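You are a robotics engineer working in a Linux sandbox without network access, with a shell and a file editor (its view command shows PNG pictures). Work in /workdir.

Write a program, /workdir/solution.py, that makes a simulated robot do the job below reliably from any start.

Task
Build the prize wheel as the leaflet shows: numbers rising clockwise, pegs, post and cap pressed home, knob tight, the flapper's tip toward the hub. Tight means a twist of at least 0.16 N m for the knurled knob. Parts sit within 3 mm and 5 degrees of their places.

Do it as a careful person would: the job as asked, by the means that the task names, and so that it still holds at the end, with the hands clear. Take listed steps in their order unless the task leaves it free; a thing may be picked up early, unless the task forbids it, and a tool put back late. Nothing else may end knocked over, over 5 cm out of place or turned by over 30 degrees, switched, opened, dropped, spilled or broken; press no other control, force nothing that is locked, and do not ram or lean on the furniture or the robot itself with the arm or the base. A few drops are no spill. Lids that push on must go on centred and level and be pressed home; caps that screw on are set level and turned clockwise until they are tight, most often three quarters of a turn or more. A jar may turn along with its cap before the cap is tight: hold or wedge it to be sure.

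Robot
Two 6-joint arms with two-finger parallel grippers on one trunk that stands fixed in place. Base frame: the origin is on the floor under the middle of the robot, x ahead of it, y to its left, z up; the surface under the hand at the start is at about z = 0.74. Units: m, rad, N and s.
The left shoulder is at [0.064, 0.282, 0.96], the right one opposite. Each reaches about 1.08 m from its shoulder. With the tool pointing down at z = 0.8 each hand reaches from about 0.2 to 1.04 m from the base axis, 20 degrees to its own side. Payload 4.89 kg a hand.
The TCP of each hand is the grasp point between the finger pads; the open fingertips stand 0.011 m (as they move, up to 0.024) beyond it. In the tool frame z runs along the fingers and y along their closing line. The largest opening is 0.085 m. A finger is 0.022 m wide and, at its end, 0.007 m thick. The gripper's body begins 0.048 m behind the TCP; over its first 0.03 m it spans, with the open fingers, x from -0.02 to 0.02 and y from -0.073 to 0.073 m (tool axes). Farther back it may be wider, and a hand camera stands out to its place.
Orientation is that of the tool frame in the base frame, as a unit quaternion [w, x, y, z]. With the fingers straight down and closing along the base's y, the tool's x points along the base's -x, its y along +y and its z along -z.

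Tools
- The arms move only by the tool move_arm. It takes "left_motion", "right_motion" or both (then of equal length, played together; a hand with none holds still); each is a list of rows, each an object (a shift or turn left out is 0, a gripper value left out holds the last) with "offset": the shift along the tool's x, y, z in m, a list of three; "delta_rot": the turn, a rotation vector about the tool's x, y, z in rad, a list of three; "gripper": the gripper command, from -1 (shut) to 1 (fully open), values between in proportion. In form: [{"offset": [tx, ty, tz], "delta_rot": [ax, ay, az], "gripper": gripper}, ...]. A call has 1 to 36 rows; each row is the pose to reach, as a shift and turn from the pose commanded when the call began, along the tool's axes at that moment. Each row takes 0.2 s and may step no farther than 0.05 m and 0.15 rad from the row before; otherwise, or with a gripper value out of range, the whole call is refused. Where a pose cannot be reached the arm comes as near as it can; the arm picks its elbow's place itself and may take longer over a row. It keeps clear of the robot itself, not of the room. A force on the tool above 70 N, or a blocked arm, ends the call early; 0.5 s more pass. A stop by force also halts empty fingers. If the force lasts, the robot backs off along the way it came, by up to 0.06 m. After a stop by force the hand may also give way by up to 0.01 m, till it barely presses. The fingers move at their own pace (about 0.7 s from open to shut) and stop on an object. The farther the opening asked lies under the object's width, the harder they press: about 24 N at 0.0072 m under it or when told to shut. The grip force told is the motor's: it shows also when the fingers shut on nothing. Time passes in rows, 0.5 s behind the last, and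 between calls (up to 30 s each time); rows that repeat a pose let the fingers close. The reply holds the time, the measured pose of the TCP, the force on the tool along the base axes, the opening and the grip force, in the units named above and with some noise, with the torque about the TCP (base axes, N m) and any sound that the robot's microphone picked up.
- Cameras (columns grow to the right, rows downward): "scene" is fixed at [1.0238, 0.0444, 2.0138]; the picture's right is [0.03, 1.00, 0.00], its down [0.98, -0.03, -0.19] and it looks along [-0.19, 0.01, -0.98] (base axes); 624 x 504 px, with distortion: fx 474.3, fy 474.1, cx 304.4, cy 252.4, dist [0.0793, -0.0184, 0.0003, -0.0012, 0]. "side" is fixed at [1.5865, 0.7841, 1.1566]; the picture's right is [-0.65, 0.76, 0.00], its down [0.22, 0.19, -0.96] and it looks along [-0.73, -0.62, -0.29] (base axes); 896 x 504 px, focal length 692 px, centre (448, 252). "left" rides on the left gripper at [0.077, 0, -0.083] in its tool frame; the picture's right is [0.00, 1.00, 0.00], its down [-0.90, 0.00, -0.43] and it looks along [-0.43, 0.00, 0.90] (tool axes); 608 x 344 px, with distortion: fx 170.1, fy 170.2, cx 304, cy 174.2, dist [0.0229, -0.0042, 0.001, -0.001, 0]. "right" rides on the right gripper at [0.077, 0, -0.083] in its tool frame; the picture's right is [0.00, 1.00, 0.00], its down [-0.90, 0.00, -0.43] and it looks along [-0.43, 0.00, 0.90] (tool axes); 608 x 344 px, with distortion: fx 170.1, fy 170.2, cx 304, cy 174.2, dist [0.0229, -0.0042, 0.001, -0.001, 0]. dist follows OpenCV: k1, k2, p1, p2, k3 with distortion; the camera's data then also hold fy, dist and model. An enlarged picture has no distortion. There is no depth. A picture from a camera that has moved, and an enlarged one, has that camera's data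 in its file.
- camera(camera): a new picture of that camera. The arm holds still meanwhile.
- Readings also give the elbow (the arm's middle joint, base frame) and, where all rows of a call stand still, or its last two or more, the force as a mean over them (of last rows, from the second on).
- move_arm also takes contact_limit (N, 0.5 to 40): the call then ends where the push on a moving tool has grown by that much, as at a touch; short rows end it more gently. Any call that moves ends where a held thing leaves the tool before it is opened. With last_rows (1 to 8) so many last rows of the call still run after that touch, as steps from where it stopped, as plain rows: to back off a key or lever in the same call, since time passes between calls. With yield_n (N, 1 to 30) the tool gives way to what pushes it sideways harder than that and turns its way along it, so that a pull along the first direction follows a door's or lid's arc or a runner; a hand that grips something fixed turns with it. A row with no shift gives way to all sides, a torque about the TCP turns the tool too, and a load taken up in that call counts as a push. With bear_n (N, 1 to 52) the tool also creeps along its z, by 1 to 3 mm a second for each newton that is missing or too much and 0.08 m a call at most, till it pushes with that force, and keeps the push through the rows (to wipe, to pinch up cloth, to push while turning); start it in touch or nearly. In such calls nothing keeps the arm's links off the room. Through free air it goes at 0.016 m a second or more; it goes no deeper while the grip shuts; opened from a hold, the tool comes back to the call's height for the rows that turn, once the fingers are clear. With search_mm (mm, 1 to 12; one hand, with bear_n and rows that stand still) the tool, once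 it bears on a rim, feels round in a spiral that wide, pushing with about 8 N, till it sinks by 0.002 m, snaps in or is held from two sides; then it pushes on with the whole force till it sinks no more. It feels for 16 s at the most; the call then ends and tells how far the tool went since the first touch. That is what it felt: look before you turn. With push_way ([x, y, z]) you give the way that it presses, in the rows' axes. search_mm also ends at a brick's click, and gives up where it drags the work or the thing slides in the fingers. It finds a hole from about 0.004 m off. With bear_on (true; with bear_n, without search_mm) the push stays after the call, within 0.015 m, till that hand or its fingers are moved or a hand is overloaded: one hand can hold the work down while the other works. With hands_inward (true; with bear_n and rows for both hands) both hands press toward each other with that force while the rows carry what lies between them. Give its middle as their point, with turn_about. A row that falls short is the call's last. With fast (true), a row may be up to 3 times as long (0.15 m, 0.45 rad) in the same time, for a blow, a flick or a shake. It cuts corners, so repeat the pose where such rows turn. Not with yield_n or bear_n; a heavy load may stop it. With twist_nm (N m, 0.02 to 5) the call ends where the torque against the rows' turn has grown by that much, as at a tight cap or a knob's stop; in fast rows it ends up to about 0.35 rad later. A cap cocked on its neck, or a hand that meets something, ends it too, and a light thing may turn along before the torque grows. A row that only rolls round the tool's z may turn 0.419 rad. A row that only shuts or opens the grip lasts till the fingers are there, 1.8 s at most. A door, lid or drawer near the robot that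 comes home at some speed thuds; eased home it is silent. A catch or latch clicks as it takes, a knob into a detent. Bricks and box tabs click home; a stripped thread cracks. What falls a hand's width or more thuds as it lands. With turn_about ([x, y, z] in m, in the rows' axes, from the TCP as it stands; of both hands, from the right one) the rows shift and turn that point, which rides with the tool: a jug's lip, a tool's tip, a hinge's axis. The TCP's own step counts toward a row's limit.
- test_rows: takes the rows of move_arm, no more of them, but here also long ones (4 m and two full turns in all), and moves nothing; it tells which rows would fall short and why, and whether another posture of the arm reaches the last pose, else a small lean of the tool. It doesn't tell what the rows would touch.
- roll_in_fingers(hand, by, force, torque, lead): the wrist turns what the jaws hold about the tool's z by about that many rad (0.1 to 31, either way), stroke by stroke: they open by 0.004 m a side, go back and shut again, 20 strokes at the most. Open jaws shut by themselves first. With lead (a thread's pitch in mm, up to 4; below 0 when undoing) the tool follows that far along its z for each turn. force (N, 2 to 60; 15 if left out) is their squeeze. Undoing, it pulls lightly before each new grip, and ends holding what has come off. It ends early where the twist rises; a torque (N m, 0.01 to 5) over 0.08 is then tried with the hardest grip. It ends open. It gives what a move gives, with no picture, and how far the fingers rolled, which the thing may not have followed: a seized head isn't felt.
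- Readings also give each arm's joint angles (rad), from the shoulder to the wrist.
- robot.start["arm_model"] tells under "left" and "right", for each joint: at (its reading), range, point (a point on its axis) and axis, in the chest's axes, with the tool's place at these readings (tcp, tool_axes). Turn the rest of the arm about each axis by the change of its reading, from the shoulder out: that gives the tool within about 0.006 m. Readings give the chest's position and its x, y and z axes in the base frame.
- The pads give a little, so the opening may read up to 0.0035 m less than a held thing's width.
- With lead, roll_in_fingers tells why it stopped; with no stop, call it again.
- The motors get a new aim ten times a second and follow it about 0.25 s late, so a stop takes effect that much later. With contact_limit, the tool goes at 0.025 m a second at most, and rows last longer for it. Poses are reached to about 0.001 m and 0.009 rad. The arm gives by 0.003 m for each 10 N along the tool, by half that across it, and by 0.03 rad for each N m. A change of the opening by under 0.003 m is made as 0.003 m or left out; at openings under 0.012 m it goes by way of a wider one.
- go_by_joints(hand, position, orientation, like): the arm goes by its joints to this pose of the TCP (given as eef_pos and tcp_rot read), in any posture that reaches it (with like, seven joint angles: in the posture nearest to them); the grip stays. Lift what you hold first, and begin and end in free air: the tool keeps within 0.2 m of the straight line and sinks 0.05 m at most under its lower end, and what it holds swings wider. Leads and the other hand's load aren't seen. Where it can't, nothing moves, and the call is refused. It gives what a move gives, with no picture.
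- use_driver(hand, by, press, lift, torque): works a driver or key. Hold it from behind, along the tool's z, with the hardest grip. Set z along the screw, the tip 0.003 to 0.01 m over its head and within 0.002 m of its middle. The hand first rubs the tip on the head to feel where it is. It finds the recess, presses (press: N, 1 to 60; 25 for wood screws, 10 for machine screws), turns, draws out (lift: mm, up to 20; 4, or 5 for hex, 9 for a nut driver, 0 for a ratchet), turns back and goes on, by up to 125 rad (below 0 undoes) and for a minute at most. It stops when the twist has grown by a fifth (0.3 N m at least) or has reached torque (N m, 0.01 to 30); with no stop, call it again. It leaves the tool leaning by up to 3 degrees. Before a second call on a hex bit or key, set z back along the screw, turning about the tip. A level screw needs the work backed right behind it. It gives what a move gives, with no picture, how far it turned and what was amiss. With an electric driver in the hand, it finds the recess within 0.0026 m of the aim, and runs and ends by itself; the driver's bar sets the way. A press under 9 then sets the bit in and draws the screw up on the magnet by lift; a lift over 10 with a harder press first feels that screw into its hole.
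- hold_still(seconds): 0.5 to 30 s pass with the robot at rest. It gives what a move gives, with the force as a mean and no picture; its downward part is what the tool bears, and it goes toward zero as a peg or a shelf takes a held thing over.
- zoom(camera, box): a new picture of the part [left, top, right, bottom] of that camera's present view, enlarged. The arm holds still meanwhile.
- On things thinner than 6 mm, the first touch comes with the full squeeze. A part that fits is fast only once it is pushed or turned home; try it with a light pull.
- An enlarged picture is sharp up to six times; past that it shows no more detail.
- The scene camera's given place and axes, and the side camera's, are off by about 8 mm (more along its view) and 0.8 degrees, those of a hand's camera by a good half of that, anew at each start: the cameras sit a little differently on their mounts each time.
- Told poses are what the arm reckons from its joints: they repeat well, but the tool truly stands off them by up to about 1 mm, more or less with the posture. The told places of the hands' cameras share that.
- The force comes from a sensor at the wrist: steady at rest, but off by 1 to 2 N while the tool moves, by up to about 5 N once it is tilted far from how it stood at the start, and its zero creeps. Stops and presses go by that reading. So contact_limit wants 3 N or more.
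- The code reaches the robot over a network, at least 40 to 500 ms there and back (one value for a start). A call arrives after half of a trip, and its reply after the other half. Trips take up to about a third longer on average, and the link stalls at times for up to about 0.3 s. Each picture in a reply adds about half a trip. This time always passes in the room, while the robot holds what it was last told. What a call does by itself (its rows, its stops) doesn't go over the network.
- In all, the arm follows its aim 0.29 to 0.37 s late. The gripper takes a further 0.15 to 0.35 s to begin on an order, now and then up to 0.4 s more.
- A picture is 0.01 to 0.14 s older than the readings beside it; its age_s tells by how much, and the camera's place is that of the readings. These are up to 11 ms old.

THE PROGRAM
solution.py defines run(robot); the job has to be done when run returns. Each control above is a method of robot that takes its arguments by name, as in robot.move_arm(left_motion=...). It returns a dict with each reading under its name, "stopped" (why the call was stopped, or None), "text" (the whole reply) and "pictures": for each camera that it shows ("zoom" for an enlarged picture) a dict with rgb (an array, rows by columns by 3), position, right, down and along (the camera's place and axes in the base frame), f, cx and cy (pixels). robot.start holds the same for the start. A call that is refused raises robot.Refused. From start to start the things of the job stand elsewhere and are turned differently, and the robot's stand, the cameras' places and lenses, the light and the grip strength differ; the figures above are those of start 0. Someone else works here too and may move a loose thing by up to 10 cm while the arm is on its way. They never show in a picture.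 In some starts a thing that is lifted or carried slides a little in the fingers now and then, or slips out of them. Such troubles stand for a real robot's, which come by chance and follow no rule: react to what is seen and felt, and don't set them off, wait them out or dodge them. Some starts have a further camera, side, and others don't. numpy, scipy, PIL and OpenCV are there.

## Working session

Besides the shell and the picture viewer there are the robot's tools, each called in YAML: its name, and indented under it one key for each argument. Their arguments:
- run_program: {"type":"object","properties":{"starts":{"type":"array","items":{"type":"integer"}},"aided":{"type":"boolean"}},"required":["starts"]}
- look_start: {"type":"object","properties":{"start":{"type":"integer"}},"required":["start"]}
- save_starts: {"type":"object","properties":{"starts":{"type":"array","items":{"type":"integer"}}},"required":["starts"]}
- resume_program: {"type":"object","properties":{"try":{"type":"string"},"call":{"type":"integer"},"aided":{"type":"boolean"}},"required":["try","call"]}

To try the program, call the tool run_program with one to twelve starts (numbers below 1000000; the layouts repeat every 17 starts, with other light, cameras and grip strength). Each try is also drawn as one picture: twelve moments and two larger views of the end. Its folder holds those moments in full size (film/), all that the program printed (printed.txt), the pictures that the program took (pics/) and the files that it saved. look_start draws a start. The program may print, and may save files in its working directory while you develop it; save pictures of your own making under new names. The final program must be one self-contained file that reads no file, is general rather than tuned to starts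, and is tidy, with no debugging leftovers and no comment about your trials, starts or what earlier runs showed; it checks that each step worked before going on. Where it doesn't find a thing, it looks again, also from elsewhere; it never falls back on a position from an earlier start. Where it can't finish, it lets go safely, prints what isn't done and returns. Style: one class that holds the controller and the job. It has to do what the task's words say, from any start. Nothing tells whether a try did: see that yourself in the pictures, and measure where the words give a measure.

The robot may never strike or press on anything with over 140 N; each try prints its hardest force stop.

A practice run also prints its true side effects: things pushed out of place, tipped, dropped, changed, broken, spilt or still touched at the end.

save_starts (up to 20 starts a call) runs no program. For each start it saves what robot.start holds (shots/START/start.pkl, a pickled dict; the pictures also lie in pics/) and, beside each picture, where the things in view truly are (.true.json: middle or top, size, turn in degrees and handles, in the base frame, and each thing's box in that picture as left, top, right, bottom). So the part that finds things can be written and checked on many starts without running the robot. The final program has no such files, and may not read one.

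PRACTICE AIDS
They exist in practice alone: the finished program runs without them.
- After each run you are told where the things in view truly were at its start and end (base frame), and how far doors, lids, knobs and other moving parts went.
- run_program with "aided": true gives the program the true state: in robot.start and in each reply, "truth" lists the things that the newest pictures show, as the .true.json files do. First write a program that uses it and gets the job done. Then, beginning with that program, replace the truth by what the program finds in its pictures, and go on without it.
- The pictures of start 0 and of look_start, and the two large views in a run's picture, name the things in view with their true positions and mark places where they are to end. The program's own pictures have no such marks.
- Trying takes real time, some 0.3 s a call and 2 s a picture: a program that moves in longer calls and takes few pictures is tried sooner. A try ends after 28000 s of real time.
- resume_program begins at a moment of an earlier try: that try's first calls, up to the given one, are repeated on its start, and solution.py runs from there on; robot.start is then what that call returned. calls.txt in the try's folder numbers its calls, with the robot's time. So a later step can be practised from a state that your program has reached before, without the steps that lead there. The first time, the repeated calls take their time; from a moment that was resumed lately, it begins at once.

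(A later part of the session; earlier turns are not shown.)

run_program:
  starts: [262,263,264,265,266,267,268,269,270,271,272,273]

```text
start 262: the program ran to its end; ended at 1376 s after 855 calls; force stops 0; side effects: none; picture: runs/058_start262/film.png
truly, at the start (base frame, m): thrust bearing middle [0.666, 0.153, 0.745], turned -102.0 degrees; wooden wheel middle [0.957, -0.355, 0.752], turned 163.0 degrees; red segment middle [0.879, 0.238, 0.746], turned 107.0 degrees; yellow segment middle [1.06, 0.324, 0.746], turned -113.0 degrees; green segment middle [0.88, 0.374, 0.746], turned -176.0 degrees; white segment middle [0.566, 0.213, 0.746], turned 70.0 degrees; blue segment middle [0.706, 0.347, 0.746], turned -32.0 degrees; orange segment middle [1.069, 0.171, 0.746], turned -86.0 degrees; hub cover middle [0.509, -0.391, 0.748], turned 26.0 degrees; red flapper middle [0.606, 0.109, 0.745], turned -100.0 degrees; brass peg middle [0.625, 0.043, 0.745], turned 107.0 degrees; brass peg middle [0.757, -0.34, 0.745], turned 28.0 degrees; brass peg middle [0.952, -0.033, 0.745], turned -34.0 degrees; brass peg middle [0.672, -0.142, 0.745], turned -96.0 degrees; brass peg middle [0.658, -0.335, 0.745], turned -93.0 degrees; brass peg middle [0.699, -0.298, 0.745], turned 88.0 degrees
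truly, at the end (base frame, m): thrust bearing middle [0.791, -0.09, 0.767], turned -68.0 degrees; wooden wheel middle [0.79, -0.09, 0.784], turned 28.0 degrees; red segment middle [0.852, -0.128, 0.79], turned 58.0 degrees; yellow segment middle [0.788, -0.162, 0.79], turned -2.0 degrees; green segment middle [0.727, -0.124, 0.79], turned -62.0 degrees; white segment middle [0.73, -0.053, 0.79], turned -122.0 degrees; blue segment middle [0.793, -0.019, 0.79], turned 178.0 degrees; orange segment middle [0.853, -0.057, 0.79], turned 118.0 degrees; hub cover middle [0.79, -0.091, 0.804], turned 56.0 degrees; red flapper middle [0.79, 0.037, 0.801], turned 90.0 degrees; brass peg middle [0.899, -0.094, 0.792], turned -51.0 degrees; brass peg middle [0.739, 0.006, 0.792], turned 84.0 degrees; brass peg middle [0.841, -0.187, 0.792], turned -10.0 degrees; brass peg middle [0.681, -0.087, 0.792], turned 173.0 degrees; brass peg middle [0.848, 0.002, 0.792], turned 105.0 degrees; brass peg middle [0.732, -0.183, 0.792], turned -82.0 degrees
Setback: the post slipped out of the fingers.
Setback: the post isn't where it was.
Setback: the post isn't where it was.
The prize wheel is built.

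start 263: the program ran to its end; ended at 1230 s after 631 calls; force stops 0; side effects: none; picture: runs/058_start263/film.png
truly, at the start (base frame, m): thrust bearing middle [0.884, 0.177, 0.745], turned -36.0 degrees; wooden wheel middle [0.81, -0.431, 0.752], turned 87.0 degrees; red segment middle [0.509, 0.217, 0.746], turned -91.0 degrees; yellow segment middle [0.621, 0.387, 0.746], turned 93.0 degrees; green segment middle [0.904, 0.285, 0.746], turned 52.0 degrees; white segment middle [0.713, 0.153, 0.746], turned -35.0 degrees; blue segment middle [0.737, 0.307, 0.746], turned 82.0 degrees; orange segment middle [0.913, -0.009, 0.746], turned 125.0 degrees; hub cover middle [0.561, -0.548, 0.748], turned -67.0 degrees; red flapper middle [0.553, 0.12, 0.745], turned -157.0 degrees; brass peg middle [0.642, -0.283, 0.745], turned 100.0 degrees; brass peg middle [0.521, -0.401, 0.745], turned -31.0 degrees; brass peg middle [0.389, -0.392, 0.745], turned 108.0 degrees; brass peg middle [0.538, 0.027, 0.745], turned -90.0 degrees; brass peg middle [0.836, 0.086, 0.745], turned -177.0 degrees; brass peg middle [0.652, 0.07, 0.745], turned 28.0 degrees
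truly, at the end (base frame, m): thrust bearing middle [0.741, -0.14, 0.767], turned -98.0 degrees; wooden wheel middle [0.74, -0.14, 0.784], turned 30.0 degrees; red segment middle [0.802, -0.176, 0.79], turned 60.0 degrees; yellow segment middle [0.741, -0.213, 0.79], turned 0.0 degrees; green segment middle [0.678, -0.177, 0.79], turned -60.0 degrees; white segment middle [0.679, -0.105, 0.79], turned -120.0 degrees; blue segment middle [0.741, -0.068, 0.79], turned -180.0 degrees; orange segment middle [0.803, -0.104, 0.79], turned 120.0 degrees; hub cover middle [0.74, -0.14, 0.804], turned -22.0 degrees; red flapper middle [0.74, -0.013, 0.801], turned 91.0 degrees; brass peg middle [0.795, -0.235, 0.792], turned -48.0 degrees; brass peg middle [0.686, -0.235, 0.792], turned -121.0 degrees; brass peg middle [0.849, -0.141, 0.792], turned -9.0 degrees; brass peg middle [0.631, -0.14, 0.792], turned 124.0 degrees; brass peg middle [0.795, -0.046, 0.792], turned 101.0 degrees; brass peg middle [0.686, -0.046, 0.792], turned 101.0 degrees
Setback: the peg 5 doesn't go home.
The prize wheel is built.

start 264: the program ran to its end; ended at 1410 s after 716 calls; force stops 0; side effects: none; picture: runs/058_start264/film.png
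truly, at the start (base frame, m): thrust bearing middle [0.991, -0.019, 0.745], turned -81.0 degrees; wooden wheel middle [0.918, -0.498, 0.752], turned -18.0 degrees; red segment middle [0.826, 0.111, 0.746], turned -89.0 degrees; yellow segment middle [0.668, 0.29, 0.746], turned -16.0 degrees; green segment middle [0.845, 0.319, 0.746], turned 87.0 degrees; white segment middle [1.039, 0.219, 0.746], turned -9.0 degrees; blue segment middle [0.964, 0.07, 0.746], turned -172.0 degrees; orange segment middle [0.933, 0.198, 0.746], turned 106.0 degrees; hub cover middle [0.666, -0.574, 0.748], turned 56.0 degrees; red flapper middle [0.72, 0.162, 0.745], turned -40.0 degrees; brass peg middle [0.738, -0.269, 0.745], turned -112.0 degrees; brass peg middle [0.654, -0.453, 0.745], turned -113.0 degrees; brass peg middle [0.667, -0.371, 0.745], turned 85.0 degrees; brass peg middle [0.593, -0.464, 0.745], turned -94.0 degrees; brass peg middle [1.02, -0.126, 0.745], turned 44.0 degrees; brass peg middle [0.645, -0.238, 0.745], turned 133.0 degrees
truly, at the end (base frame, m): thrust bearing middle [0.84, -0.14, 0.767], turned -100.0 degrees; wooden wheel middle [0.84, -0.14, 0.784], turned 149.0 degrees; red segment middle [0.901, -0.177, 0.79], turned 59.0 degrees; yellow segment middle [0.838, -0.212, 0.79], turned -1.0 degrees; green segment middle [0.777, -0.175, 0.79], turned -61.0 degrees; white segment middle [0.779, -0.103, 0.79], turned -122.0 degrees; blue segment middle [0.842, -0.069, 0.79], turned 179.0 degrees; orange segment middle [0.903, -0.105, 0.79], turned 119.0 degrees; hub cover middle [0.84, -0.14, 0.804], turned 101.0 degrees; red flapper middle [0.84, -0.013, 0.801], turned 89.0 degrees; brass peg middle [0.892, -0.236, 0.792], turned -88.0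 degrees; brass peg middle [0.783, -0.234, 0.792], turned -145.0 degrees; brass peg middle [0.788, -0.045, 0.792], turned 86.0 degrees; brass peg middle [0.731, -0.138, 0.792], turned 153.0 degrees; brass peg middle [0.897, -0.047, 0.792], turned 111.0 degrees; brass peg middle [0.949, -0.143, 0.792], turned -76.0 degrees
Setback: the peg 2 slipped out of the fingers.
Setback: the wheel isn't where it was.
Setback: the segment 4 slipped out of the fingers.
The prize wheel is built.

start 265: the program ran to its end; ended at 1203 s after 676 calls; force stops 0; side effects: none; picture: runs/058_start265/film.png
truly, at the start (base frame, m): thrust bearing middle [0.742, 0.257, 0.745], turned 17.0 degrees; wooden wheel middle [0.842, -0.387, 0.752], turned 74.0 degrees; red segment middle [0.774, 0.438, 0.746], turned 179.0 degrees; yellow segment middle [0.484, 0.271, 0.746], turned -152.0 degrees; green segment middle [0.908, 0.247, 0.746], turned -9.0 degrees; white segment middle [0.611, 0.271, 0.746], turned 146.0 degrees; blue segment middle [0.581, 0.396, 0.746], turned -177.0 degrees; orange segment middle [0.911, 0.448, 0.746], turned -125.0 degrees; hub cover middle [0.591, -0.458, 0.748], turned 42.0 degrees; red flapper middle [0.628, 0.088, 0.745], turned 159.0 degrees; brass peg middle [0.636, -0.244, 0.745], turned -158.0 degrees; brass peg middle [0.866, -0.189, 0.745], turned -133.0 degrees; brass peg middle [0.597, -0.072, 0.745], turned -129.0 degrees; brass peg middle [0.61, 0.171, 0.745], turned 177.0 degrees; brass peg middle [0.945, 0.063, 0.745], turned 27.0 degrees; brass peg middle [0.898, 0.156, 0.745], turned 55.0 degrees
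truly, at the end (base frame, m): thrust bearing middle [0.79, -0.04, 0.767], turned -50.0 degrees; wooden wheel middle [0.79, -0.039, 0.784], turned -28.0 degrees; red segment middle [0.854, -0.073, 0.79], turned 62.0 degrees; yellow segment middle [0.792, -0.111, 0.79], turned 2.0 degrees; green segment middle [0.729, -0.077, 0.79], turned -58.0 degrees; white segment middle [0.726, -0.006, 0.79], turned -118.0 degrees; blue segment middle [0.787, 0.032, 0.79], turned -178.0 degrees; orange segment middle [0.851, -0.001, 0.79], turned 123.0 degrees; hub cover middle [0.79, -0.04, 0.804], turned 72.0 degrees; red flapper middle [0.79, 0.087, 0.801], turned 90.0 degrees; brass peg middle [0.732, 0.053, 0.792], turned 38.0 degrees; brass peg middle [0.739, -0.136, 0.792], turned -160.0 degrees; brass peg middle [0.681, -0.043, 0.792], turned -158.0 degrees; brass peg middle [0.848, -0.132, 0.792], turned -136.0 degrees; brass peg middle [0.899, -0.036, 0.792], turned 57.0 degrees; brass peg middle [0.841, 0.057, 0.792], turned 96.0 degrees
Setback: the peg 5 doesn't go home.
The prize wheel is built.

start 266: the program ran to its end; ended at 1410 s after 716 calls; force stops 0; side effects: none; picture: runs/058_start266/film.png
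truly, at the start (base frame, m): thrust bearing middle [0.922, 0.221, 0.745], turned -43.0 degrees; wooden wheel middle [0.914, -0.446, 0.752], turned -166.0 degrees; red segment middle [0.666, 0.203, 0.746], turned -166.0 degrees; yellow segment middle [0.595, 0.301, 0.746], turned -170.0 degrees; green segment middle [1.005, 0.113, 0.746], turned -108.0 degrees; white segment middle [0.794, 0.147, 0.746], turned -154.0 degrees; blue segment middle [0.967, 0.35, 0.746], turned -69.0 degrees; orange segment middle [0.748, 0.395, 0.746], turned -170.0 degrees; hub cover middle [0.633, -0.508, 0.748], turned 173.0 degrees; red flapper middle [0.914, 0.063, 0.745], turned 70.0 degrees; brass peg middle [0.733, -0.354, 0.745], turned 141.0 degrees; brass peg middle [0.89, -0.27, 0.745], turned -90.0 degrees; brass peg middle [0.743, -0.39, 0.745], turned -118.0 degrees; brass peg middle [0.737, -0.265, 0.745], turned 140.0 degrees; brass peg middle [0.709, 0.06, 0.745], turned -21.0 degrees; brass peg middle [0.563, -0.377, 0.745], turned -166.0 degrees
truly, at the end (base frame, m): thrust bearing middle [0.84, -0.14, 0.767], turned -108.0 degrees; wooden wheel middle [0.841, -0.14, 0.784], turned 90.0 degrees; red segment middle [0.902, -0.176, 0.79], turned 60.0 degrees; yellow segment middle [0.84, -0.212, 0.79], turned 0.0 degrees; green segment middle [0.779, -0.175, 0.79], turned -60.0 degrees; white segment middle [0.779, -0.103, 0.79], turned -120.0 degrees; blue segment middle [0.842, -0.068, 0.79], turned 180.0 degrees; orange segment middle [0.903, -0.105, 0.79], turned 119.0 degrees; hub cover middle [0.84, -0.139, 0.804], turned -157.0 degrees; red flapper middle [0.84, -0.013, 0.801], turned 90.0 degrees; brass peg middle [0.896, -0.046, 0.792], turned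 111.0 degrees; brass peg middle [0.894, -0.235, 0.792], turned 174.0 degrees; brass peg middle [0.732, -0.139, 0.792], turned 138.0 degrees; brass peg middle [0.787, -0.045, 0.792], turned 111.0 degrees; brass peg middle [0.95, -0.141, 0.792], turned -14.0 degrees; brass peg middle [0.785, -0.234, 0.792], turned -138.0 degrees
Setback: the peg 6 isn't where it was.
The prize wheel is built.

start 267: the program ran to its end; ended at 1891 s after 1069 calls; force stops 0; side effects: none; picture: runs/058_start267/film.png
truly, at the start (base frame, m): thrust bearing middle [1.028, 0.039, 0.745], turned 48.0 degrees; wooden wheel middle [0.753, -0.474, 0.752], turned 41.0 degrees; red segment middle [0.578, 0.413, 0.746], turned 43.0 degrees; yellow segment middle [0.703, 0.361, 0.746], turned -80.0 degrees; green segment middle [0.867, 0.447, 0.746], turned -52.0 degrees; white segment middle [0.473, 0.272, 0.746], turned 81.0 degrees; blue segment middle [0.777, 0.215, 0.746], turned -124.0 degrees; orange segment middle [0.659, 0.149, 0.746], turned -135.0 degrees; hub cover middle [0.484, -0.449, 0.748], turned 142.0 degrees; red flapper middle [0.593, 0.253, 0.745], turned 40.0 degrees; brass peg middle [0.632, -0.215, 0.745], turned -26.0 degrees; brass peg middle [0.895, -0.109, 0.745], turned 162.0 degrees; brass peg middle [0.615, -0.09, 0.745], turned -75.0 degrees; brass peg middle [0.579, 0.018, 0.745], turned -170.0 degrees; brass peg middle [0.723, -0.27, 0.745], turned 125.0 degrees; brass peg middle [0.522, -0.336, 0.745], turned 18.0 degrees
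truly, at the end (base frame, m): thrust bearing middle [0.741, -0.09, 0.767], turned 48.0 degrees; wooden wheel middle [0.74, -0.091, 0.784], turned 127.0 degrees; red segment middle [0.712, -0.157, 0.79], turned -23.0 degrees; yellow segment middle [0.669, -0.1, 0.79], turned -83.0 degrees; green segment middle [0.697, -0.034, 0.79], turned -143.0 degrees; white segment middle [0.768, -0.024, 0.79], turned 157.0 degrees; blue segment middle [0.811, -0.082, 0.79], turned 98.0 degrees; orange segment middle [0.783, -0.148, 0.79], turned 37.0 degrees; hub cover middle [0.74, -0.09, 0.804], turned 165.0 degrees; red flapper middle [0.593, 0.253, 0.745], turned 40.0 degrees; brass peg middle [0.753, -0.199, 0.792], turned -54.0 degrees; brass peg middle [0.727, 0.018, 0.792], turned 119.0 degrees; brass peg middle [0.64, -0.048, 0.792], turned 163.0 degrees; brass peg middle [0.653, -0.156, 0.792], turned 140.0 degrees; brass peg middle [0.827, -0.025, 0.792], turned -39.0 degrees; brass peg middle [0.84, -0.133, 0.792], turned -70.0 degrees
Setback: the peg 5 doesn't go home.
Setback: the post doesn't go into its seat.
Setback: the post doesn't go into its seat.
Setback: the post doesn't go into its seat.
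Setback: the post doesn't go into its seat.
Setback: the post doesn't go into its seat.
Setback: the post doesn't go into its seat.
Setback: the post isn't where it was.
Setback: the post doesn't go into its seat.
Setback: the post doesn't go into its seat.
Setback: the post doesn't go into its seat.
Not done: post, flapper, cap.

start 268: the program ran to its end; ended at 1156 s after 636 calls; force stops 0; side effects: none; picture: runs/058_start268/film.png
truly, at the start (base frame, m): thrust bearing middle [0.9, 0.071, 0.745], turned -17.0 degrees; wooden wheel middle [0.785, -0.291, 0.752], turned 98.0 degrees; red segment middle [0.841, 0.361, 0.746], turned -5.0 degrees; yellow segment middle [0.55, 0.299, 0.746], turned 141.0 degrees; green segment middle [0.912, 0.488, 0.746], turned 42.0 degrees; white segment middle [0.678, 0.255, 0.746], turned 106.0 degrees; blue segment middle [0.726, 0.453, 0.746], turned 75.0 degrees; orange segment middle [0.916, 0.237, 0.746], turned -61.0 degrees; hub cover middle [0.425, -0.326, 0.748], turned -97.0 degrees; red flapper middle [0.756, 0.178, 0.745], turned 107.0 degrees; brass peg middle [0.606, -0.286, 0.745], turned -72.0 degrees; brass peg middle [0.541, -0.369, 0.745], turned -96.0 degrees; brass peg middle [0.617, 0.012, 0.745], turned 85.0 degrees; brass peg middle [0.609, -0.096, 0.745], turned 33.0 degrees; brass peg middle [0.85, 0.154, 0.745], turned 163.0 degrees; brass peg middle [0.609, 0.192, 0.745], turned 58.0 degrees
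truly, at the end (base frame, m): thrust bearing middle [0.741, -0.04, 0.767], turned 13.0 degrees; wooden wheel middle [0.74, -0.041, 0.784], turned -152.0 degrees; red segment middle [0.801, -0.079, 0.79], turned 58.0 degrees; yellow segment middle [0.738, -0.112, 0.79], turned -2.0 degrees; green segment middle [0.676, -0.075, 0.79], turned -61.0 degrees; white segment middle [0.679, -0.003, 0.79], turned -122.0 degrees; blue segment middle [0.742, 0.031, 0.79], turned 178.0 degrees; orange segment middle [0.803, -0.007, 0.79], turned 118.0 degrees; hub cover middle [0.74, -0.041, 0.804], turned -97.0 degrees; red flapper middle [0.74, 0.087, 0.801], turned 90.0 degrees; brass peg middle [0.797, 0.052, 0.792], turned 27.0 degrees; brass peg middle [0.792, -0.136, 0.792], turned -87.0 degrees; brass peg middle [0.631, -0.037, 0.792], turned -172.0 degrees; brass peg middle [0.849, -0.044, 0.792], turned -42.0 degrees; brass peg middle [0.688, 0.055, 0.792], turned -164.0 degrees; brass peg middle [0.683, -0.133, 0.792], turned -171.0 degrees
Setback: the segment 6 slipped out of the fingers.
The prize wheel is built.

start 269: the program ran to its end; ended at 1368 s after 700 calls; force stops 0; side effects: none; picture: runs/058_start269/film.png
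truly, at the start (base frame, m): thrust bearing middle [0.873, 0.122, 0.745], turned 90.0 degrees; wooden wheel middle [0.88, -0.363, 0.752], turned 91.0 degrees; red segment middle [0.969, 0.235, 0.746], turned 164.0 degrees; yellow segment middle [0.617, 0.41, 0.746], turned 174.0 degrees; green segment middle [0.775, 0.397, 0.746], turned 117.0 degrees; white segment middle [0.538, 0.251, 0.746], turned -13.0 degrees; blue segment middle [0.766, 0.191, 0.746], turned -174.0 degrees; orange segment middle [1.021, 0.363, 0.746], turned 152.0 degrees; hub cover middle [0.641, -0.492, 0.748], turned 32.0 degrees; red flapper middle [0.631, 0.014, 0.745], turned -95.0 degrees; brass peg middle [0.659, -0.376, 0.745], turned 107.0 degrees; brass peg middle [0.59, -0.191, 0.745], turned 26.0 degrees; brass peg middle [0.626, 0.105, 0.745], turned -3.0 degrees; brass peg middle [0.68, -0.227, 0.745], turned -133.0 degrees; brass peg middle [0.776, 0.129, 0.745], turned 142.0 degrees; brass peg middle [0.964, -0.11, 0.745], turned 33.0 degrees
truly, at the end (base frame, m): thrust bearing middle [0.79, -0.09, 0.767], turned 13.0 degrees; wooden wheel middle [0.79, -0.09, 0.784], turned -87.0 degrees; red segment middle [0.854, -0.122, 0.79], turned 63.0 degrees; yellow segment middle [0.794, -0.162, 0.79], turned 3.0 degrees; green segment middle [0.729, -0.129, 0.79], turned -56.0 degrees; white segment middle [0.726, -0.057, 0.79], turned -117.0 degrees; blue segment middle [0.786, -0.018, 0.79], turned -177.0 degrees; orange segment middle [0.85, -0.05, 0.79], turned 123.0 degrees; hub cover middle [0.79, -0.089, 0.804], turned 61.0 degrees; red flapper middle [0.79, 0.037, 0.801], turned 90.0 degrees; brass peg middle [0.839, 0.007, 0.792], turned 90.0 degrees; brass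 peg middle [0.74, -0.187, 0.792], turned -61.0 degrees; brass peg middle [0.849, -0.181, 0.792], turned -9.0 degrees; brass peg middle [0.681, -0.095, 0.792], turned 134.0 degrees; brass peg middle [0.899, -0.084, 0.792], turned -26.0 degrees; brass peg middle [0.731, 0.002, 0.792], turned 87.0 degrees
Setback: the bearing slipped out of the fingers.
Setback: the segment 1 isn't where it was.
Setback: the peg 3 doesn't go home.
The prize wheel is built.

start 270: the program ran to its end; ended at 1364 s after 790 calls; force stops 0; side effects: none; picture: runs/058_start270/film.png
truly, at the start (base frame, m): thrust bearing middle [0.594, 0.078, 0.745], turned -174.0 degrees; wooden wheel middle [0.882, -0.487, 0.752], turned -138.0 degrees; red segment middle [0.779, 0.098, 0.746], turned 97.0 degrees; yellow segment middle [0.576, 0.307, 0.746], turned -112.0 degrees; green segment middle [0.759, 0.294, 0.746], turned -59.0 degrees; white segment middle [0.503, 0.18, 0.746], turned 32.0 degrees; blue segment middle [1.044, 0.1, 0.746], turned -92.0 degrees; orange segment middle [1.021, -0.038, 0.746], turned -110.0 degrees; hub cover middle [0.577, -0.566, 0.748], turned 36.0 degrees; red flapper middle [0.844, 0.04, 0.745], turned 89.0 degrees; brass peg middle [0.551, -0.453, 0.745], turned -124.0 degrees; brass peg middle [0.69, 0.007, 0.745], turned 71.0 degrees; brass peg middle [0.541, -0.301, 0.745], turned -146.0 degrees; brass peg middle [0.62, -0.464, 0.745], turned 1.0 degrees; brass peg middle [0.702, 0.07, 0.745], turned 47.0 degrees; brass peg middle [0.661, -0.413, 0.745], turned -9.0 degrees
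truly, at the end (base frame, m): thrust bearing middle [0.74, -0.19, 0.767], turned 125.0 degrees; wooden wheel middle [0.74, -0.19, 0.784], turned 90.0 degrees; red segment middle [0.803, -0.226, 0.79], turned 60.0 degrees; yellow segment middle [0.74, -0.263, 0.79], turned 0.0 degrees; green segment middle [0.678, -0.227, 0.79], turned -59.0 degrees; white segment middle [0.678, -0.155, 0.79], turned -120.0 degrees; blue segment middle [0.739, -0.119, 0.79], turned -180.0 degrees; orange segment middle [0.801, -0.154, 0.79], turned 120.0 degrees; hub cover middle [0.74, -0.19, 0.804], turned 81.0 degrees; red flapper middle [0.74, -0.063, 0.801], turned 90.0 degrees; brass peg middle [0.849, -0.189, 0.792], turned -19.0 degrees; brass peg middle [0.686, -0.285, 0.792], turned -84.0 degrees; brass peg middle [0.631, -0.191, 0.792], turned 140.0 degrees; brass peg middle [0.793, -0.096, 0.792], turned 95.0 degrees; brass peg middle [0.795, -0.284, 0.792], turned -34.0 degrees; brass peg middle [0.684, -0.096, 0.792], turned 78.0 degrees
Setback: the segment 1 slipped out of the fingers.
Setback: the segment 1 slipped out of the fingers.
Setback: the segment 1 isn't where it was.
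Setback: the peg 5 slipped out of the fingers.
Setback: the peg 1 doesn't go home.
Setback: the peg 5 doesn't go home.
The prize wheel is built.

start 271: the program ran to its end; ended at 1101 s after 668 calls; force stops 0; side effects: none; picture: runs/058_start271/film.png
truly, at the start (base frame, m): thrust bearing middle [0.571, 0.083, 0.745], turned 156.0 degrees; wooden wheel middle [0.835, -0.448, 0.752], turned 117.0 degrees; red segment middle [0.964, 0.054, 0.746], turned -57.0 degrees; yellow segment middle [0.785, 0.266, 0.746], turned -45.0 degrees; green segment middle [0.763, 0.405, 0.746], turned 142.0 degrees; white segment middle [0.636, 0.192, 0.746], turned -74.0 degrees; blue segment middle [0.591, 0.294, 0.746], turned -178.0 degrees; orange segment middle [0.905, -0.201, 0.746], turned -105.0 degrees; hub cover middle [0.559, -0.562, 0.748], turned 16.0 degrees; red flapper middle [0.549, 0.162, 0.745], turned 156.0 degrees; brass peg middle [0.581, -0.017, 0.745], turned 108.0 degrees; brass peg middle [0.611, -0.142, 0.745], turned -32.0 degrees; brass peg middle [0.582, -0.389, 0.745], turned 131.0 degrees; brass peg middle [0.626, -0.276, 0.745], turned 107.0 degrees; brass peg middle [0.755, -0.255, 0.745], turned 50.0 degrees; brass peg middle [0.615, -0.049, 0.745], turned 94.0 degrees
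truly, at the end (base frame, m): thrust bearing middle [0.74, -0.14, 0.767], turned 171.0 degrees; wooden wheel middle [0.74, -0.139, 0.784], turned -93.0 degrees; red segment middle [0.8, -0.178, 0.79], turned 57.0 degrees; yellow segment middle [0.736, -0.211, 0.79], turned -2.0 degrees; green segment middle [0.675, -0.173, 0.79], turned -62.0 degrees; white segment middle [0.679, -0.101, 0.79], turned -123.0 degrees; blue segment middle [0.743, -0.068, 0.79], turned 177.0 degrees; orange segment middle [0.804, -0.107, 0.79], turned 118.0 degrees; hub cover middle [0.74, -0.14, 0.804], turned 61.0 degrees; red flapper middle [0.74, -0.013, 0.801], turned 90.0 degrees; brass peg middle [0.631, -0.134, 0.792], turned -140.0 degrees; brass peg middle [0.681, -0.231, 0.792], turned -45.0 degrees; brass peg middle [0.849, -0.144, 0.792], turned 35.0 degrees; brass peg middle [0.69, -0.043, 0.792], turned 85.0 degrees; brass peg middle [0.79, -0.236, 0.792], turned -118.0 degrees; brass peg middle [0.799, -0.048, 0.792], turned 15.0 degrees
The prize wheel is built.

start 272: the program ran to its end; ended at 1368 s after 654 calls; force stops 0; side effects: none; picture: runs/058_start272/film.png
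truly, at the start (base frame, m): thrust bearing middle [0.986, 0.152, 0.745], turned -78.0 degrees; wooden wheel middle [0.892, -0.356, 0.752], turned -171.0 degrees; red segment middle [0.587, 0.289, 0.746], turned -137.0 degrees; yellow segment middle [0.529, 0.459, 0.746], turned -18.0 degrees; green segment middle [0.694, 0.461, 0.746], turned -76.0 degrees; white segment middle [0.73, 0.288, 0.746], turned 101.0 degrees; blue segment middle [0.933, 0.394, 0.746], turned 153.0 degrees; orange segment middle [0.903, 0.281, 0.746], turned -147.0 degrees; hub cover middle [0.48, -0.439, 0.748], turned 178.0 degrees; red flapper middle [0.706, 0.197, 0.745], turned 40.0 degrees; brass peg middle [0.805, -0.167, 0.745], turned 94.0 degrees; brass peg middle [0.597, -0.317, 0.745], turned -128.0 degrees; brass peg middle [0.566, 0.095, 0.745], turned 177.0 degrees; brass peg middle [0.668, -0.164, 0.745], turned -170.0 degrees; brass peg middle [0.622, -0.095, 0.745], turned -81.0 degrees; brass peg middle [0.606, -0.248, 0.745], turned 66.0 degrees
truly, at the end (base frame, m): thrust bearing middle [0.74, -0.04, 0.767], turned -43.0 degrees; wooden wheel middle [0.74, -0.04, 0.784], turned 30.0 degrees; red segment middle [0.802, -0.076, 0.79], turned 61.0 degrees; yellow segment middle [0.741, -0.112, 0.79], turned 0.0 degrees; green segment middle [0.678, -0.077, 0.79], turned -59.0 degrees; white segment middle [0.678, -0.005, 0.79], turned -120.0 degrees; blue segment middle [0.739, 0.031, 0.79], turned -179.0 degrees; orange segment middle [0.801, -0.004, 0.79], turned 120.0 degrees; hub cover middle [0.739, -0.04, 0.804], turned -151.0 degrees; red flapper middle [0.74, 0.087, 0.801], turned 90.0 degrees; brass peg middle [0.631, -0.041, 0.792], turned -140.0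 degrees; brass peg middle [0.684, 0.054, 0.792], turned 125.0 degrees; brass peg middle [0.849, -0.04, 0.792], turned -68.0 degrees; brass peg middle [0.795, -0.134, 0.792], turned -97.0 degrees; brass peg middle [0.686, -0.135, 0.792], turned -102.0 degrees; brass peg middle [0.793, 0.054, 0.792], turned 59.0 degrees
Setback: the segment 1 slipped out of the fingers.
Setback: the cap doesn't sit in the fingers as it should.
The prize wheel is built.

start 273: the program ran to its end; ended at 1097 s after 620 calls; force stops 0; side effects: none; picture: runs/058_start273/film.png
truly, at the start (base frame, m): thrust bearing middle [0.416, -0.331, 0.745], turned -111.0 degrees; wooden wheel middle [0.553, 0.374, 0.752], turned 71.0 degrees; red segment middle [0.54, -0.504, 0.746], turned -9.0 degrees; yellow segment middle [0.702, -0.555, 0.746], turned 90.0 degrees; green segment middle [0.725, -0.283, 0.746], turned 172.0 degrees; white segment middle [0.532, -0.267, 0.746], turned -104.0 degrees; blue segment middle [0.767, -0.437, 0.746], turned -172.0 degrees; orange segment middle [0.385, -0.013, 0.746], turned 103.0 degrees; hub cover middle [0.866, 0.308, 0.748], turned 25.0 degrees; red flapper middle [0.746, -0.157, 0.745], turned -77.0 degrees; brass peg middle [0.805, -0.071, 0.745], turned -124.0 degrees; brass peg middle [0.691, 0.109, 0.745], turned 161.0 degrees; brass peg middle [0.537, 0.127, 0.745], turned -147.0 degrees; brass peg middle [0.635, -0.22, 0.745], turned -87.0 degrees; brass peg middle [0.469, -0.14, 0.745], turned 80.0 degrees; brass peg middle [0.817, -0.29, 0.745], turned 50.0 degrees
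truly, at the end (base frame, m): thrust bearing middle [0.61, -0.01, 0.767], turned -107.0 degrees; wooden wheel middle [0.61, -0.01, 0.784], turned -88.0 degrees; red segment middle [0.546, 0.023, 0.79], turned -118.0 degrees; yellow segment middle [0.608, 0.061, 0.79], turned -178.0 degrees; green segment middle [0.67, 0.027, 0.79], turned 122.0 degrees; white segment middle [0.673, -0.044, 0.79], turned 62.0 degrees; blue segment middle [0.612, -0.083, 0.79], turned 2.0 degrees; orange segment middle [0.549, -0.048, 0.79], turned -58.0 degrees; hub cover middle [0.61, -0.01, 0.804], turned -5.0 degrees; red flapper middle [0.61, -0.137, 0.801], turned -90.0 degrees; brass peg middle [0.558, -0.106, 0.792], turned -62.0 degrees; brass peg middle [0.719, -0.007, 0.792], turned 17.0 degrees; brass peg middle [0.667, -0.103, 0.792], turned -130.0 degrees; brass peg middle [0.661, 0.086, 0.792], turned 81.0 degrees; brass peg middle [0.501, -0.014, 0.792], turned -150.0 degrees; brass peg middle [0.552, 0.082, 0.792], turned 112.0 degrees
Setback: the peg 5 doesn't go home.
The prize wheel is built.
```

View /workdir/runs/058_start267/film.png

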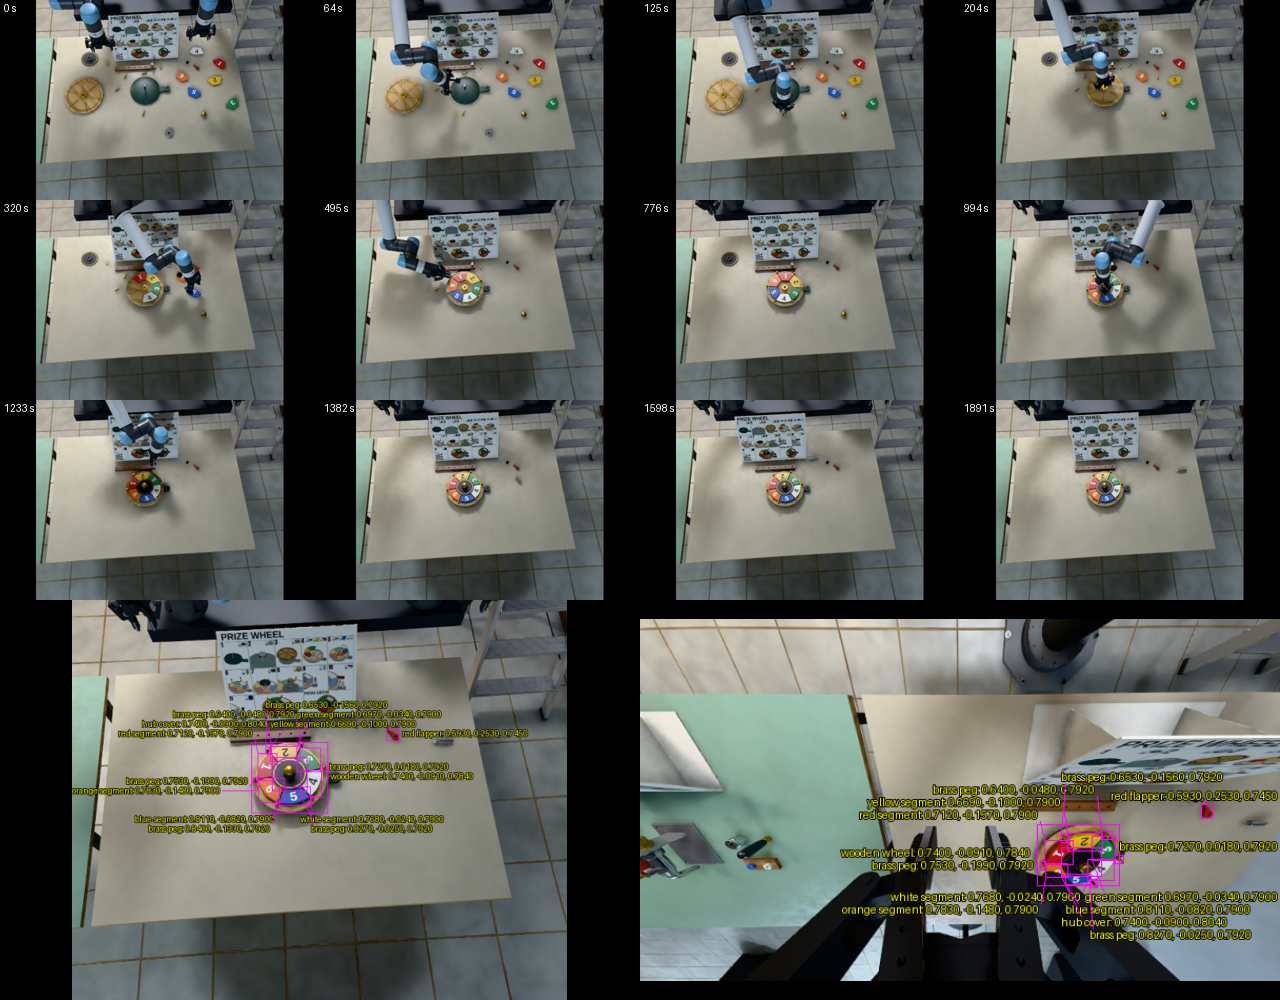

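```bash
cd /workdir && ls runs/058_start267 && ls runs/058_start267/film && ls runs/058_start267/pics | wc -l && grep -n "" runs/058_start267/calls.txt | sed -n '560,760p' | cut -c1-170
```

```text
calls.txt
film
film.png
pics
printed.txt
solution.py
00_0s.png
01_64s.png
02_125s.png
03_204s.png
04_320s.png
05_495s.png
06_776s.png
07_994s.png
08_1233s.png
09_1382s.png
10_1598s.png
11_1891s.png
874
560:560 994.2 s roll_in_fingers
561:561 997.4 s move_arm
562:562 1065.3 s roll_in_fingers
563:563 1068.5 s move_arm
564:564 1095.6 s roll_in_fingers
565:565 1097.2 s move_arm
566:566 1099.0 s move_arm
567:567 1099.2 s zoom
568:568 1099.6 s zoom
569:569 1100.9 s move_arm
570:570 1102.5 s move_arm
571:571 1103.4 s move_arm
572:572 1105.4 s move_arm
573:573 1106.6 s move_arm
574:574 1107.8 s move_arm
575:575 1109.0 s move_arm
576:576 1110.6 s move_arm
577:577 1110.8 s zoom
578:578 1111.2 s zoom
579:579 1116.1 s move_arm
580:580 1120.1 s move_arm
581:581 1120.3 s zoom
582:582 1121.7 s move_arm
583:583 1124.4 s move_arm
584:584 1125.8 s move_arm
585:585 1127.4 s move_arm
586:586 1131.4 s move_arm
587:587 1131.6 s zoom
588:588 1132.0 s zoom
589:589 1134.3 s move_arm
590:590 1134.5 s zoom
591:591 1136.9 s move_arm
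592:592 1138.5 s move_arm
593:593 1138.6 s zoom
594:594 1139.1 s zoom
595:595 1141.4 s move_arm
596:596 1141.6 s zoom
597:597 1143.9 s move_arm
598:598 1145.5 s move_arm
599:599 1145.7 s zoom
600:600 1146.1 s zoom
601:601 1148.4 s move_arm
602:602 1148.6 s zoom
603:603 1151.1 s move_arm
604:604 1152.7 s move_arm
605:605 1154.3 s move_arm
606:606 1158.3 s move_arm
607:607 1160.0 s move_arm
608:608 1161.4 s move_arm
609:609 1163.0 s move_arm
610:610 1167.0 s move_arm
611:611 1168.2 s move_arm
612:612 1168.3 s zoom
613:613 1168.8 s zoom
614:614 1169.5 s camera
615:615 1169.8 s zoom
616:616 1170.1 s zoom
617:617 1170.4 s zoom
618:618 1170.7 s zoom
619:619 1170.9 s zoom
620:620 1171.2 s zoom
621:621 1171.5 s zoom
622:622 1171.8 s zoom
623:623 1172.0 s zoom
624:624 1183.0 s move_arm
625:625 1183.2 s zoom
626:626 1186.0 s move_arm
627:627 1188.8 s move_arm
628:628 1190.3 s move_arm
629:629 1191.9 s move_arm
630:630 1196.3 s move_arm
631:631 1199.7 s move_arm
632:632 1199.9 s zoom
633:633 1200.3 s zoom
634:634 1202.7 s move_arm
635:635 1202.8 s zoom
636:636 1205.3 s move_arm
637:637 1206.9 s move_arm
638:638 1208.1 s move_arm
639:639 1208.3 s zoom
640:640 1208.7 s zoom
641:641 1211.0 s move_arm
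642:642 1211.2 s zoom
643:643 1213.7 s move_arm
644:644 1215.2 s move_arm
645:645 1216.4 s move_arm
646:646 1216.6 s zoom
647:647 1217.0 s zoom
648:648 1219.4 s move_arm
649:649 1219.6 s zoom
650:650 1222.0 s move_arm
651:651 1223.6 s move_arm
652:652 1225.2 s move_arm
653:653 1229.4 s move_arm
654:654 1233.0 s move_arm
655:655 1234.6 s move_arm
656:656 1236.0 s move_arm
657:657 1237.5 s move_arm
658:658 1241.5 s move_arm
659:659 1241.7 s zoom
660:660 1242.1 s zoom
661:661 1242.8 s camera
662:662 1243.1 s zoom
663:663 1243.3 s zoom
664:664 1243.6 s zoom
665:665 1243.9 s zoom
666:666 1244.1 s zoom
667:667 1244.4 s zoom
668:668 1244.7 s zoom
669:669 1244.9 s zoom
670:670 1245.2 s zoom
671:671 1255.0 s move_arm
672:672 1255.2 s zoom
673:673 1258.6 s move_arm
674:674 1260.6 s move_arm
675:675 1262.2 s move_arm
676:676 1263.8 s move_arm
677:677 1268.3 s move_arm
678:678 1271.6 s move_arm
679:679 1271.7 s zoom
680:680 1272.2 s zoom
681:681 1274.9 s move_arm
682:682 1275.1 s zoom
683:683 1277.4 s move_arm
684:684 1279.2 s move_arm
685:685 1279.4 s zoom
686:686 1279.8 s zoom
687:687 1282.5 s move_arm
688:688 1282.7 s zoom
689:689 1285.2 s move_arm
690:690 1287.1 s move_arm
691:691 1288.2 s move_arm
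692:692 1288.4 s zoom
693:693 1288.8 s zoom
694:694 1291.5 s move_arm
695:695 1291.7 s zoom
696:696 1294.1 s move_arm
697:697 1295.8 s move_arm
698:698 1297.2 s move_arm
699:699 1301.7 s move_arm
700:700 1303.7 s move_arm
701:701 1305.6 s move_arm
702:702 1307.0 s move_arm
703:703 1308.6 s move_arm
704:704 1312.6 s move_arm
705:705 1312.8 s zoom
706:706 1313.2 s zoom
707:707 1313.8 s camera
708:708 1314.0 s zoom
709:709 1314.3 s zoom
710:710 1314.6 s zoom
711:711 1314.9 s zoom
712:712 1315.1 s zoom
713:713 1315.4 s zoom
714:714 1315.7 s zoom
715:715 1315.9 s zoom
716:716 1316.2 s zoom
717:717 1325.6 s move_arm
718:718 1325.8 s zoom
719:719 1328.8 s move_arm
720:720 1330.5 s move_arm
721:721 1332.2 s move_arm
722:722 1333.8 s move_arm
723:723 1338.7 s move_arm
724:724 1340.3 s move_arm
725:725 1340.5 s zoom
726:726 1341.0 s zoom
727:727 1343.8 s move_arm
728:728 1343.9 s zoom
729:729 1346.4 s move_arm
730:730 1348.2 s move_arm
731:731 1348.3 s zoom
732:732 1348.9 s zoom
733:733 1351.7 s move_arm
734:734 1351.8 s zoom
735:735 1354.4 s move_arm
736:736 1356.2 s move_arm
737:737 1356.3 s zoom
738:738 1356.9 s zoom
739:739 1359.7 s move_arm
740:740 1359.9 s zoom
741:741 1362.4 s move_arm
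742:742 1364.2 s move_arm
743:743 1365.7 s move_arm
744:744 1370.1 s move_arm
745:745 1372.1 s move_arm
746:746 1374.3 s move_arm
747:747 1375.7 s move_arm
748:748 1377.3 s move_arm
749:749 1380.9 s move_arm
750:750 1381.0 s zoom
751:751 1381.5 s zoom
752:752 1382.3 s camera
753:753 1382.6 s zoom
754:754 1382.9 s zoom
755:755 1383.1 s zoom
756:756 1383.4 s zoom
757:757 1383.7 s zoom
758:758 1384.0 s zoom
759:759 1384.2 s zoom
760:760 1384.5 s zoom
```

```bash
cd /workdir && ls runs/058_start267/pics | grep png | awk -F_ '{print $1"_"$2}' | sed -n '205,290p' | tr '\n' ' '; echo; cat mont.py; grep -n "def " src/[f-i]_*.py | cut -c1-150
```

```text
492_zoom.png 493_zoom.png 494_zoom.png 495_zoom.png 497_zoom.png 498_zoom.png 510_zoom.png 511_zoom.png 513_zoom.png 514_zoom.png 526_zoom.png 527_zoom.png 529_zoom.png 530_zoom.png 531_zoom.png 532_zoom.png 533_zoom.png 534_zoom.png 535_zoom.png 537_zoom.png 544_zoom.png 546_zoom.png 547_zoom.png 548_zoom.png 549_zoom.png 550_zoom.png 551_zoom.png 552_zoom.png 554_zoom.png 562_zoom.png 564_zoom.png 565_zoom.png 566_zoom.png 567_zoom.png 568_zoom.png 569_zoom.png 570_zoom.png 572_zoom.png 578_zoom.png 580_zoom.png 584_zoom.png 585_zoom.png 588_zoom.png 595_zoom.png 597_zoom.png 602_zoom.png 603_zoom.png 605_zoom.png 606_zoom.png 618_zoom.png 619_zoom.png 628_zoom.png 629_zoom.png 632_zoom.png 639_zoom.png 640_zoom.png 642_zoom.png 645_zoom.png 646_zoom.png 648_zoom.png 651_zoom.png 652_zoom.png 654_zoom.png 664_zoom.png 665_zoom.png 666_scene.png 667_zoom.png 668_zoom.png 669_zoom.png 670_zoom.png 671_zoom.png 672_zoom.png 673_zoom.png 674_zoom.png 675_zoom.png 677_zoom.png 684_zoom.png 685_zoom.png 687_zoom.png 691_zoom.png 692_zoom.png 694_zoom.png 698_zoom.png 699_zoom.png 701_zoom.png 712_zoom.png 
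import cv2, sys, numpy as np
def mont(files,out,cols=2,scale=1.0):
    ims=[cv2.imread(f) if isinstance(f,str) else f for f in files]
    if scale!=1: ims=[cv2.resize(i,None,fx=scale,fy=scale,interpolation=cv2.INTER_AREA if scale<1 else cv2.INTER_CUBIC) for i in ims]
    h=max(i.shape[0] for i in ims); w=max(i.shape[1] for i in ims)
    rows=(len(ims)+cols-1)//cols
    M=np.zeros((rows*h,cols*w,3),np.uint8)
    for k,i in enumerate(ims):
        r,c=divmod(k,cols); M[r*h:r*h+i.shape[0],c*w:c*w+i.shape[1]]=i
        if isinstance(files[k],str): cv2.putText(M,files[k].split('/')[-1][:-4],(c*w+3,r*h+14),0,0.45,(0,255,255),1)
    cv2.imwrite(out,M)
if __name__=='__main__':
    mont(sys.argv[4:],sys.argv[1],int(sys.argv[2]),float(sys.argv[3]))
src/f_find.py:3:    def chart(self, views, atop):
src/f_find.py:28:    def extent(self, flat):
src/f_find.py:35:    def largest(mask):
src/f_find.py:40:    def shadow(solids, eye, border=0):
src/f_find.py:51:    def likeness(tones, colour):
src/f_find.py:55:    def spots(self, chart, sort):
src/f_find.py:83:    def spot_leaflet(self, chart):
src/f_find.py:99:    def best_view(self, views, T, radius):
src/f_find.py:101:        def worth(view):
src/f_find.py:107:    def settled(self, name, sort, T):
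src/f_find.py:120:    def raised(self, name, sort, T, eye):
src/f_find.py:131:    def guesses(self, chart, name, sort):
src/f_find.py:144:    def either_way(sort, T):
src/f_find.py:148:    def find(self, chart, name, ghosts, lenience):
src/f_find.py:164:    def strike_out(self, chart, name):
src/f_find.py:171:    def chart_things(self, views, names, ghosts=(), lenience=0.0, atop=False):
src/g_plan.py:3:    def seats(self, name):
src/g_plan.py:14:    def hold_costs(self, name, poses, solids, wanted=True):
src/g_plan.py:26:    def takes(self, name, T, solids):
src/g_plan.py:33:    def fit_holds(self, name):
src/g_plan.py:40:    def finishes(self, name, wanted):
src/g_plan.py:59:    def free_spots(self, name, lane=()):
src/g_plan.py:76:    def plan(self, name, aside=False, lane=()):
src/g_plan.py:84:        def move(costs, **rest):
src/g_plan.py:108:    def drag_tips(self, name):
src/g_plan.py:120:    def plan_drag(self, name):
src/g_plan.py:148:    def reach_cost(self, name, shove=None):
src/g_plan.py:159:    def plan_shove(self, movers, solids, step, tools, width):
src/g_plan.py:175:    def leaflet_shove(self, step):
src/g_plan.py:183:    def base_shove(self, step):
src/g_plan.py:192:    def shoves(self, name):
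src/g_plan.py:203:    def plan_room(self, name):
src/g_plan.py:214:    def leaflet_aside(self):
src/g_plan.py:217:    def plan_return(self):
src/g_plan.py:228:    def in_the_way(self):
src/g_plan.py:241:    def neighbours(self, name):
src/g_plan.py:247:    def choose(self, names):
src/h_eye.py:3:    def snap(self, camera, box=None):
src/h_eye.py:11:    def look(self, camera, centre, radius):
src/h_eye.py:20:    def overview(self, camera):
src/h_eye.py:26:    def adjust(self, camera, views, found, spread):
src/h_eye.py:47:    def vantages(self, hand, centre, distance, room):
src/h_eye.py:57:    def calibrate(self, hand):
src/h_eye.py:82:    def get_bearings(self):
src/h_eye.py:104:    def missing(self, names):
src/h_eye.py:107:    def survey(self):
src/h_eye.py:123:    def find_work(self):
src/h_eye.py:138:    def find_leaflet(self):
src/h_eye.py:148:    def look_down(self, centre, distance):
src/h_eye.py:157:    def look_back(self, names, T):
src/h_eye.py:166:    def seek(self):
src/h_eye.py:185:    def locate(self, view, name, slide):
src/h_eye.py:210:    def resting_fits(self, view, name, rough):
src/h_eye.py:220:    def leaning_fits(self, view, body, T, least):
src/h_eye.py:227:    def wheel_turn(self, view, T):
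src/h_eye.py:240:    def segment_hues(self, view, poses):
src/h_eye.py:248:    def bare(self, view, T):
src/h_eye.py:253:    def sectors_off(self, view, T):
src/h_eye.py:266:    def middle(self, name):
src/h_eye.py:269:    def measure(self, hand, name):
src/h_eye.py:281:    def measure_work(self, hand):
src/h_eye.py:299:    def measure_seat(self, hand, name):
src/h_eye.py:314:    def fit_load(self, view, tool):
src/h_eye.py:327:    def measure_load(self):
src/h_eye.py:339:    def sighted(self, hand, name, least):
src/h_eye.py:364:    def review(self, names):
src/h_eye.py:373:    def inspect(self, hand, name):
src/i_job.py:3:    def opening(self, hand, tool, width, solids):
src/i_job.py:11:    def alike(name, T, like):
src/i_job.py:15:    def lift(self, hand, height=HOVER):
src/i_job.py:19:    def descend(self, hand, tool, width, name):
src/i_job.py:29:    def take(self, move):
src/i_job.py:55:    def draw_out(self, hand):
src/i_job.py:63:    def let_go(self):
src/i_job.py:71:    def height_over(self, place):
src/i_job.py:74:    def set_down(self, place):
src/i_job.py:83:    def lay_aside(self):
src/i_job.py:91:    def bear(self, hand, force, tools=None, **options):
src/i_job.py:95:    def drag(self, move):
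src/i_job.py:110:    def slide_leaflet(self, move):
src/i_job.py:133:    def slide_base(self, move):
src/i_job.py:156:    def goal_for(self, place, planned):
src/i_job.py:160:    def rocked(self, name, place):
src/i_job.py:167:    def lower(self, way, place):
src/i_job.py:178:    def insert(self, place, planned, search):
src/i_job.py:198:    def fit(self, move):
src/i_job.py:218:    def handiest(self, name, tools, width, angles=(0,)):
src/i_job.py:233:    def reach_for(self, name, tools, width, angles=(0,)):
src/i_job.py:244:    def spin(self, name, angle):
src/i_job.py:261:    def tighten(self):
src/i_job.py:277:    def press(self, hand, name, tool, pushes):
src/i_job.py:299:    def secure(self, name):
src/i_job.py:317:    def decide(self, names):
src/i_job.py:332:    def carry_out(self, move):
src/i_job.py:349:    def turn_due(self, name):
src/i_job.py:355:    def flapper_askew(self):
src/i_job.py:358:    def undone(self):
src/i_job.py:362:    def due(self):
src/i_job.py:366:    def strays(self):
src/i_job.py:371:    def next_move(self):
src/i_job.py:396:    def left_to_do(self):
src/i_job.py:399:    def clear_hands(self):
src/i_job.py:411:    def build(self):
src/i_job.py:437:def run(robot):
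```

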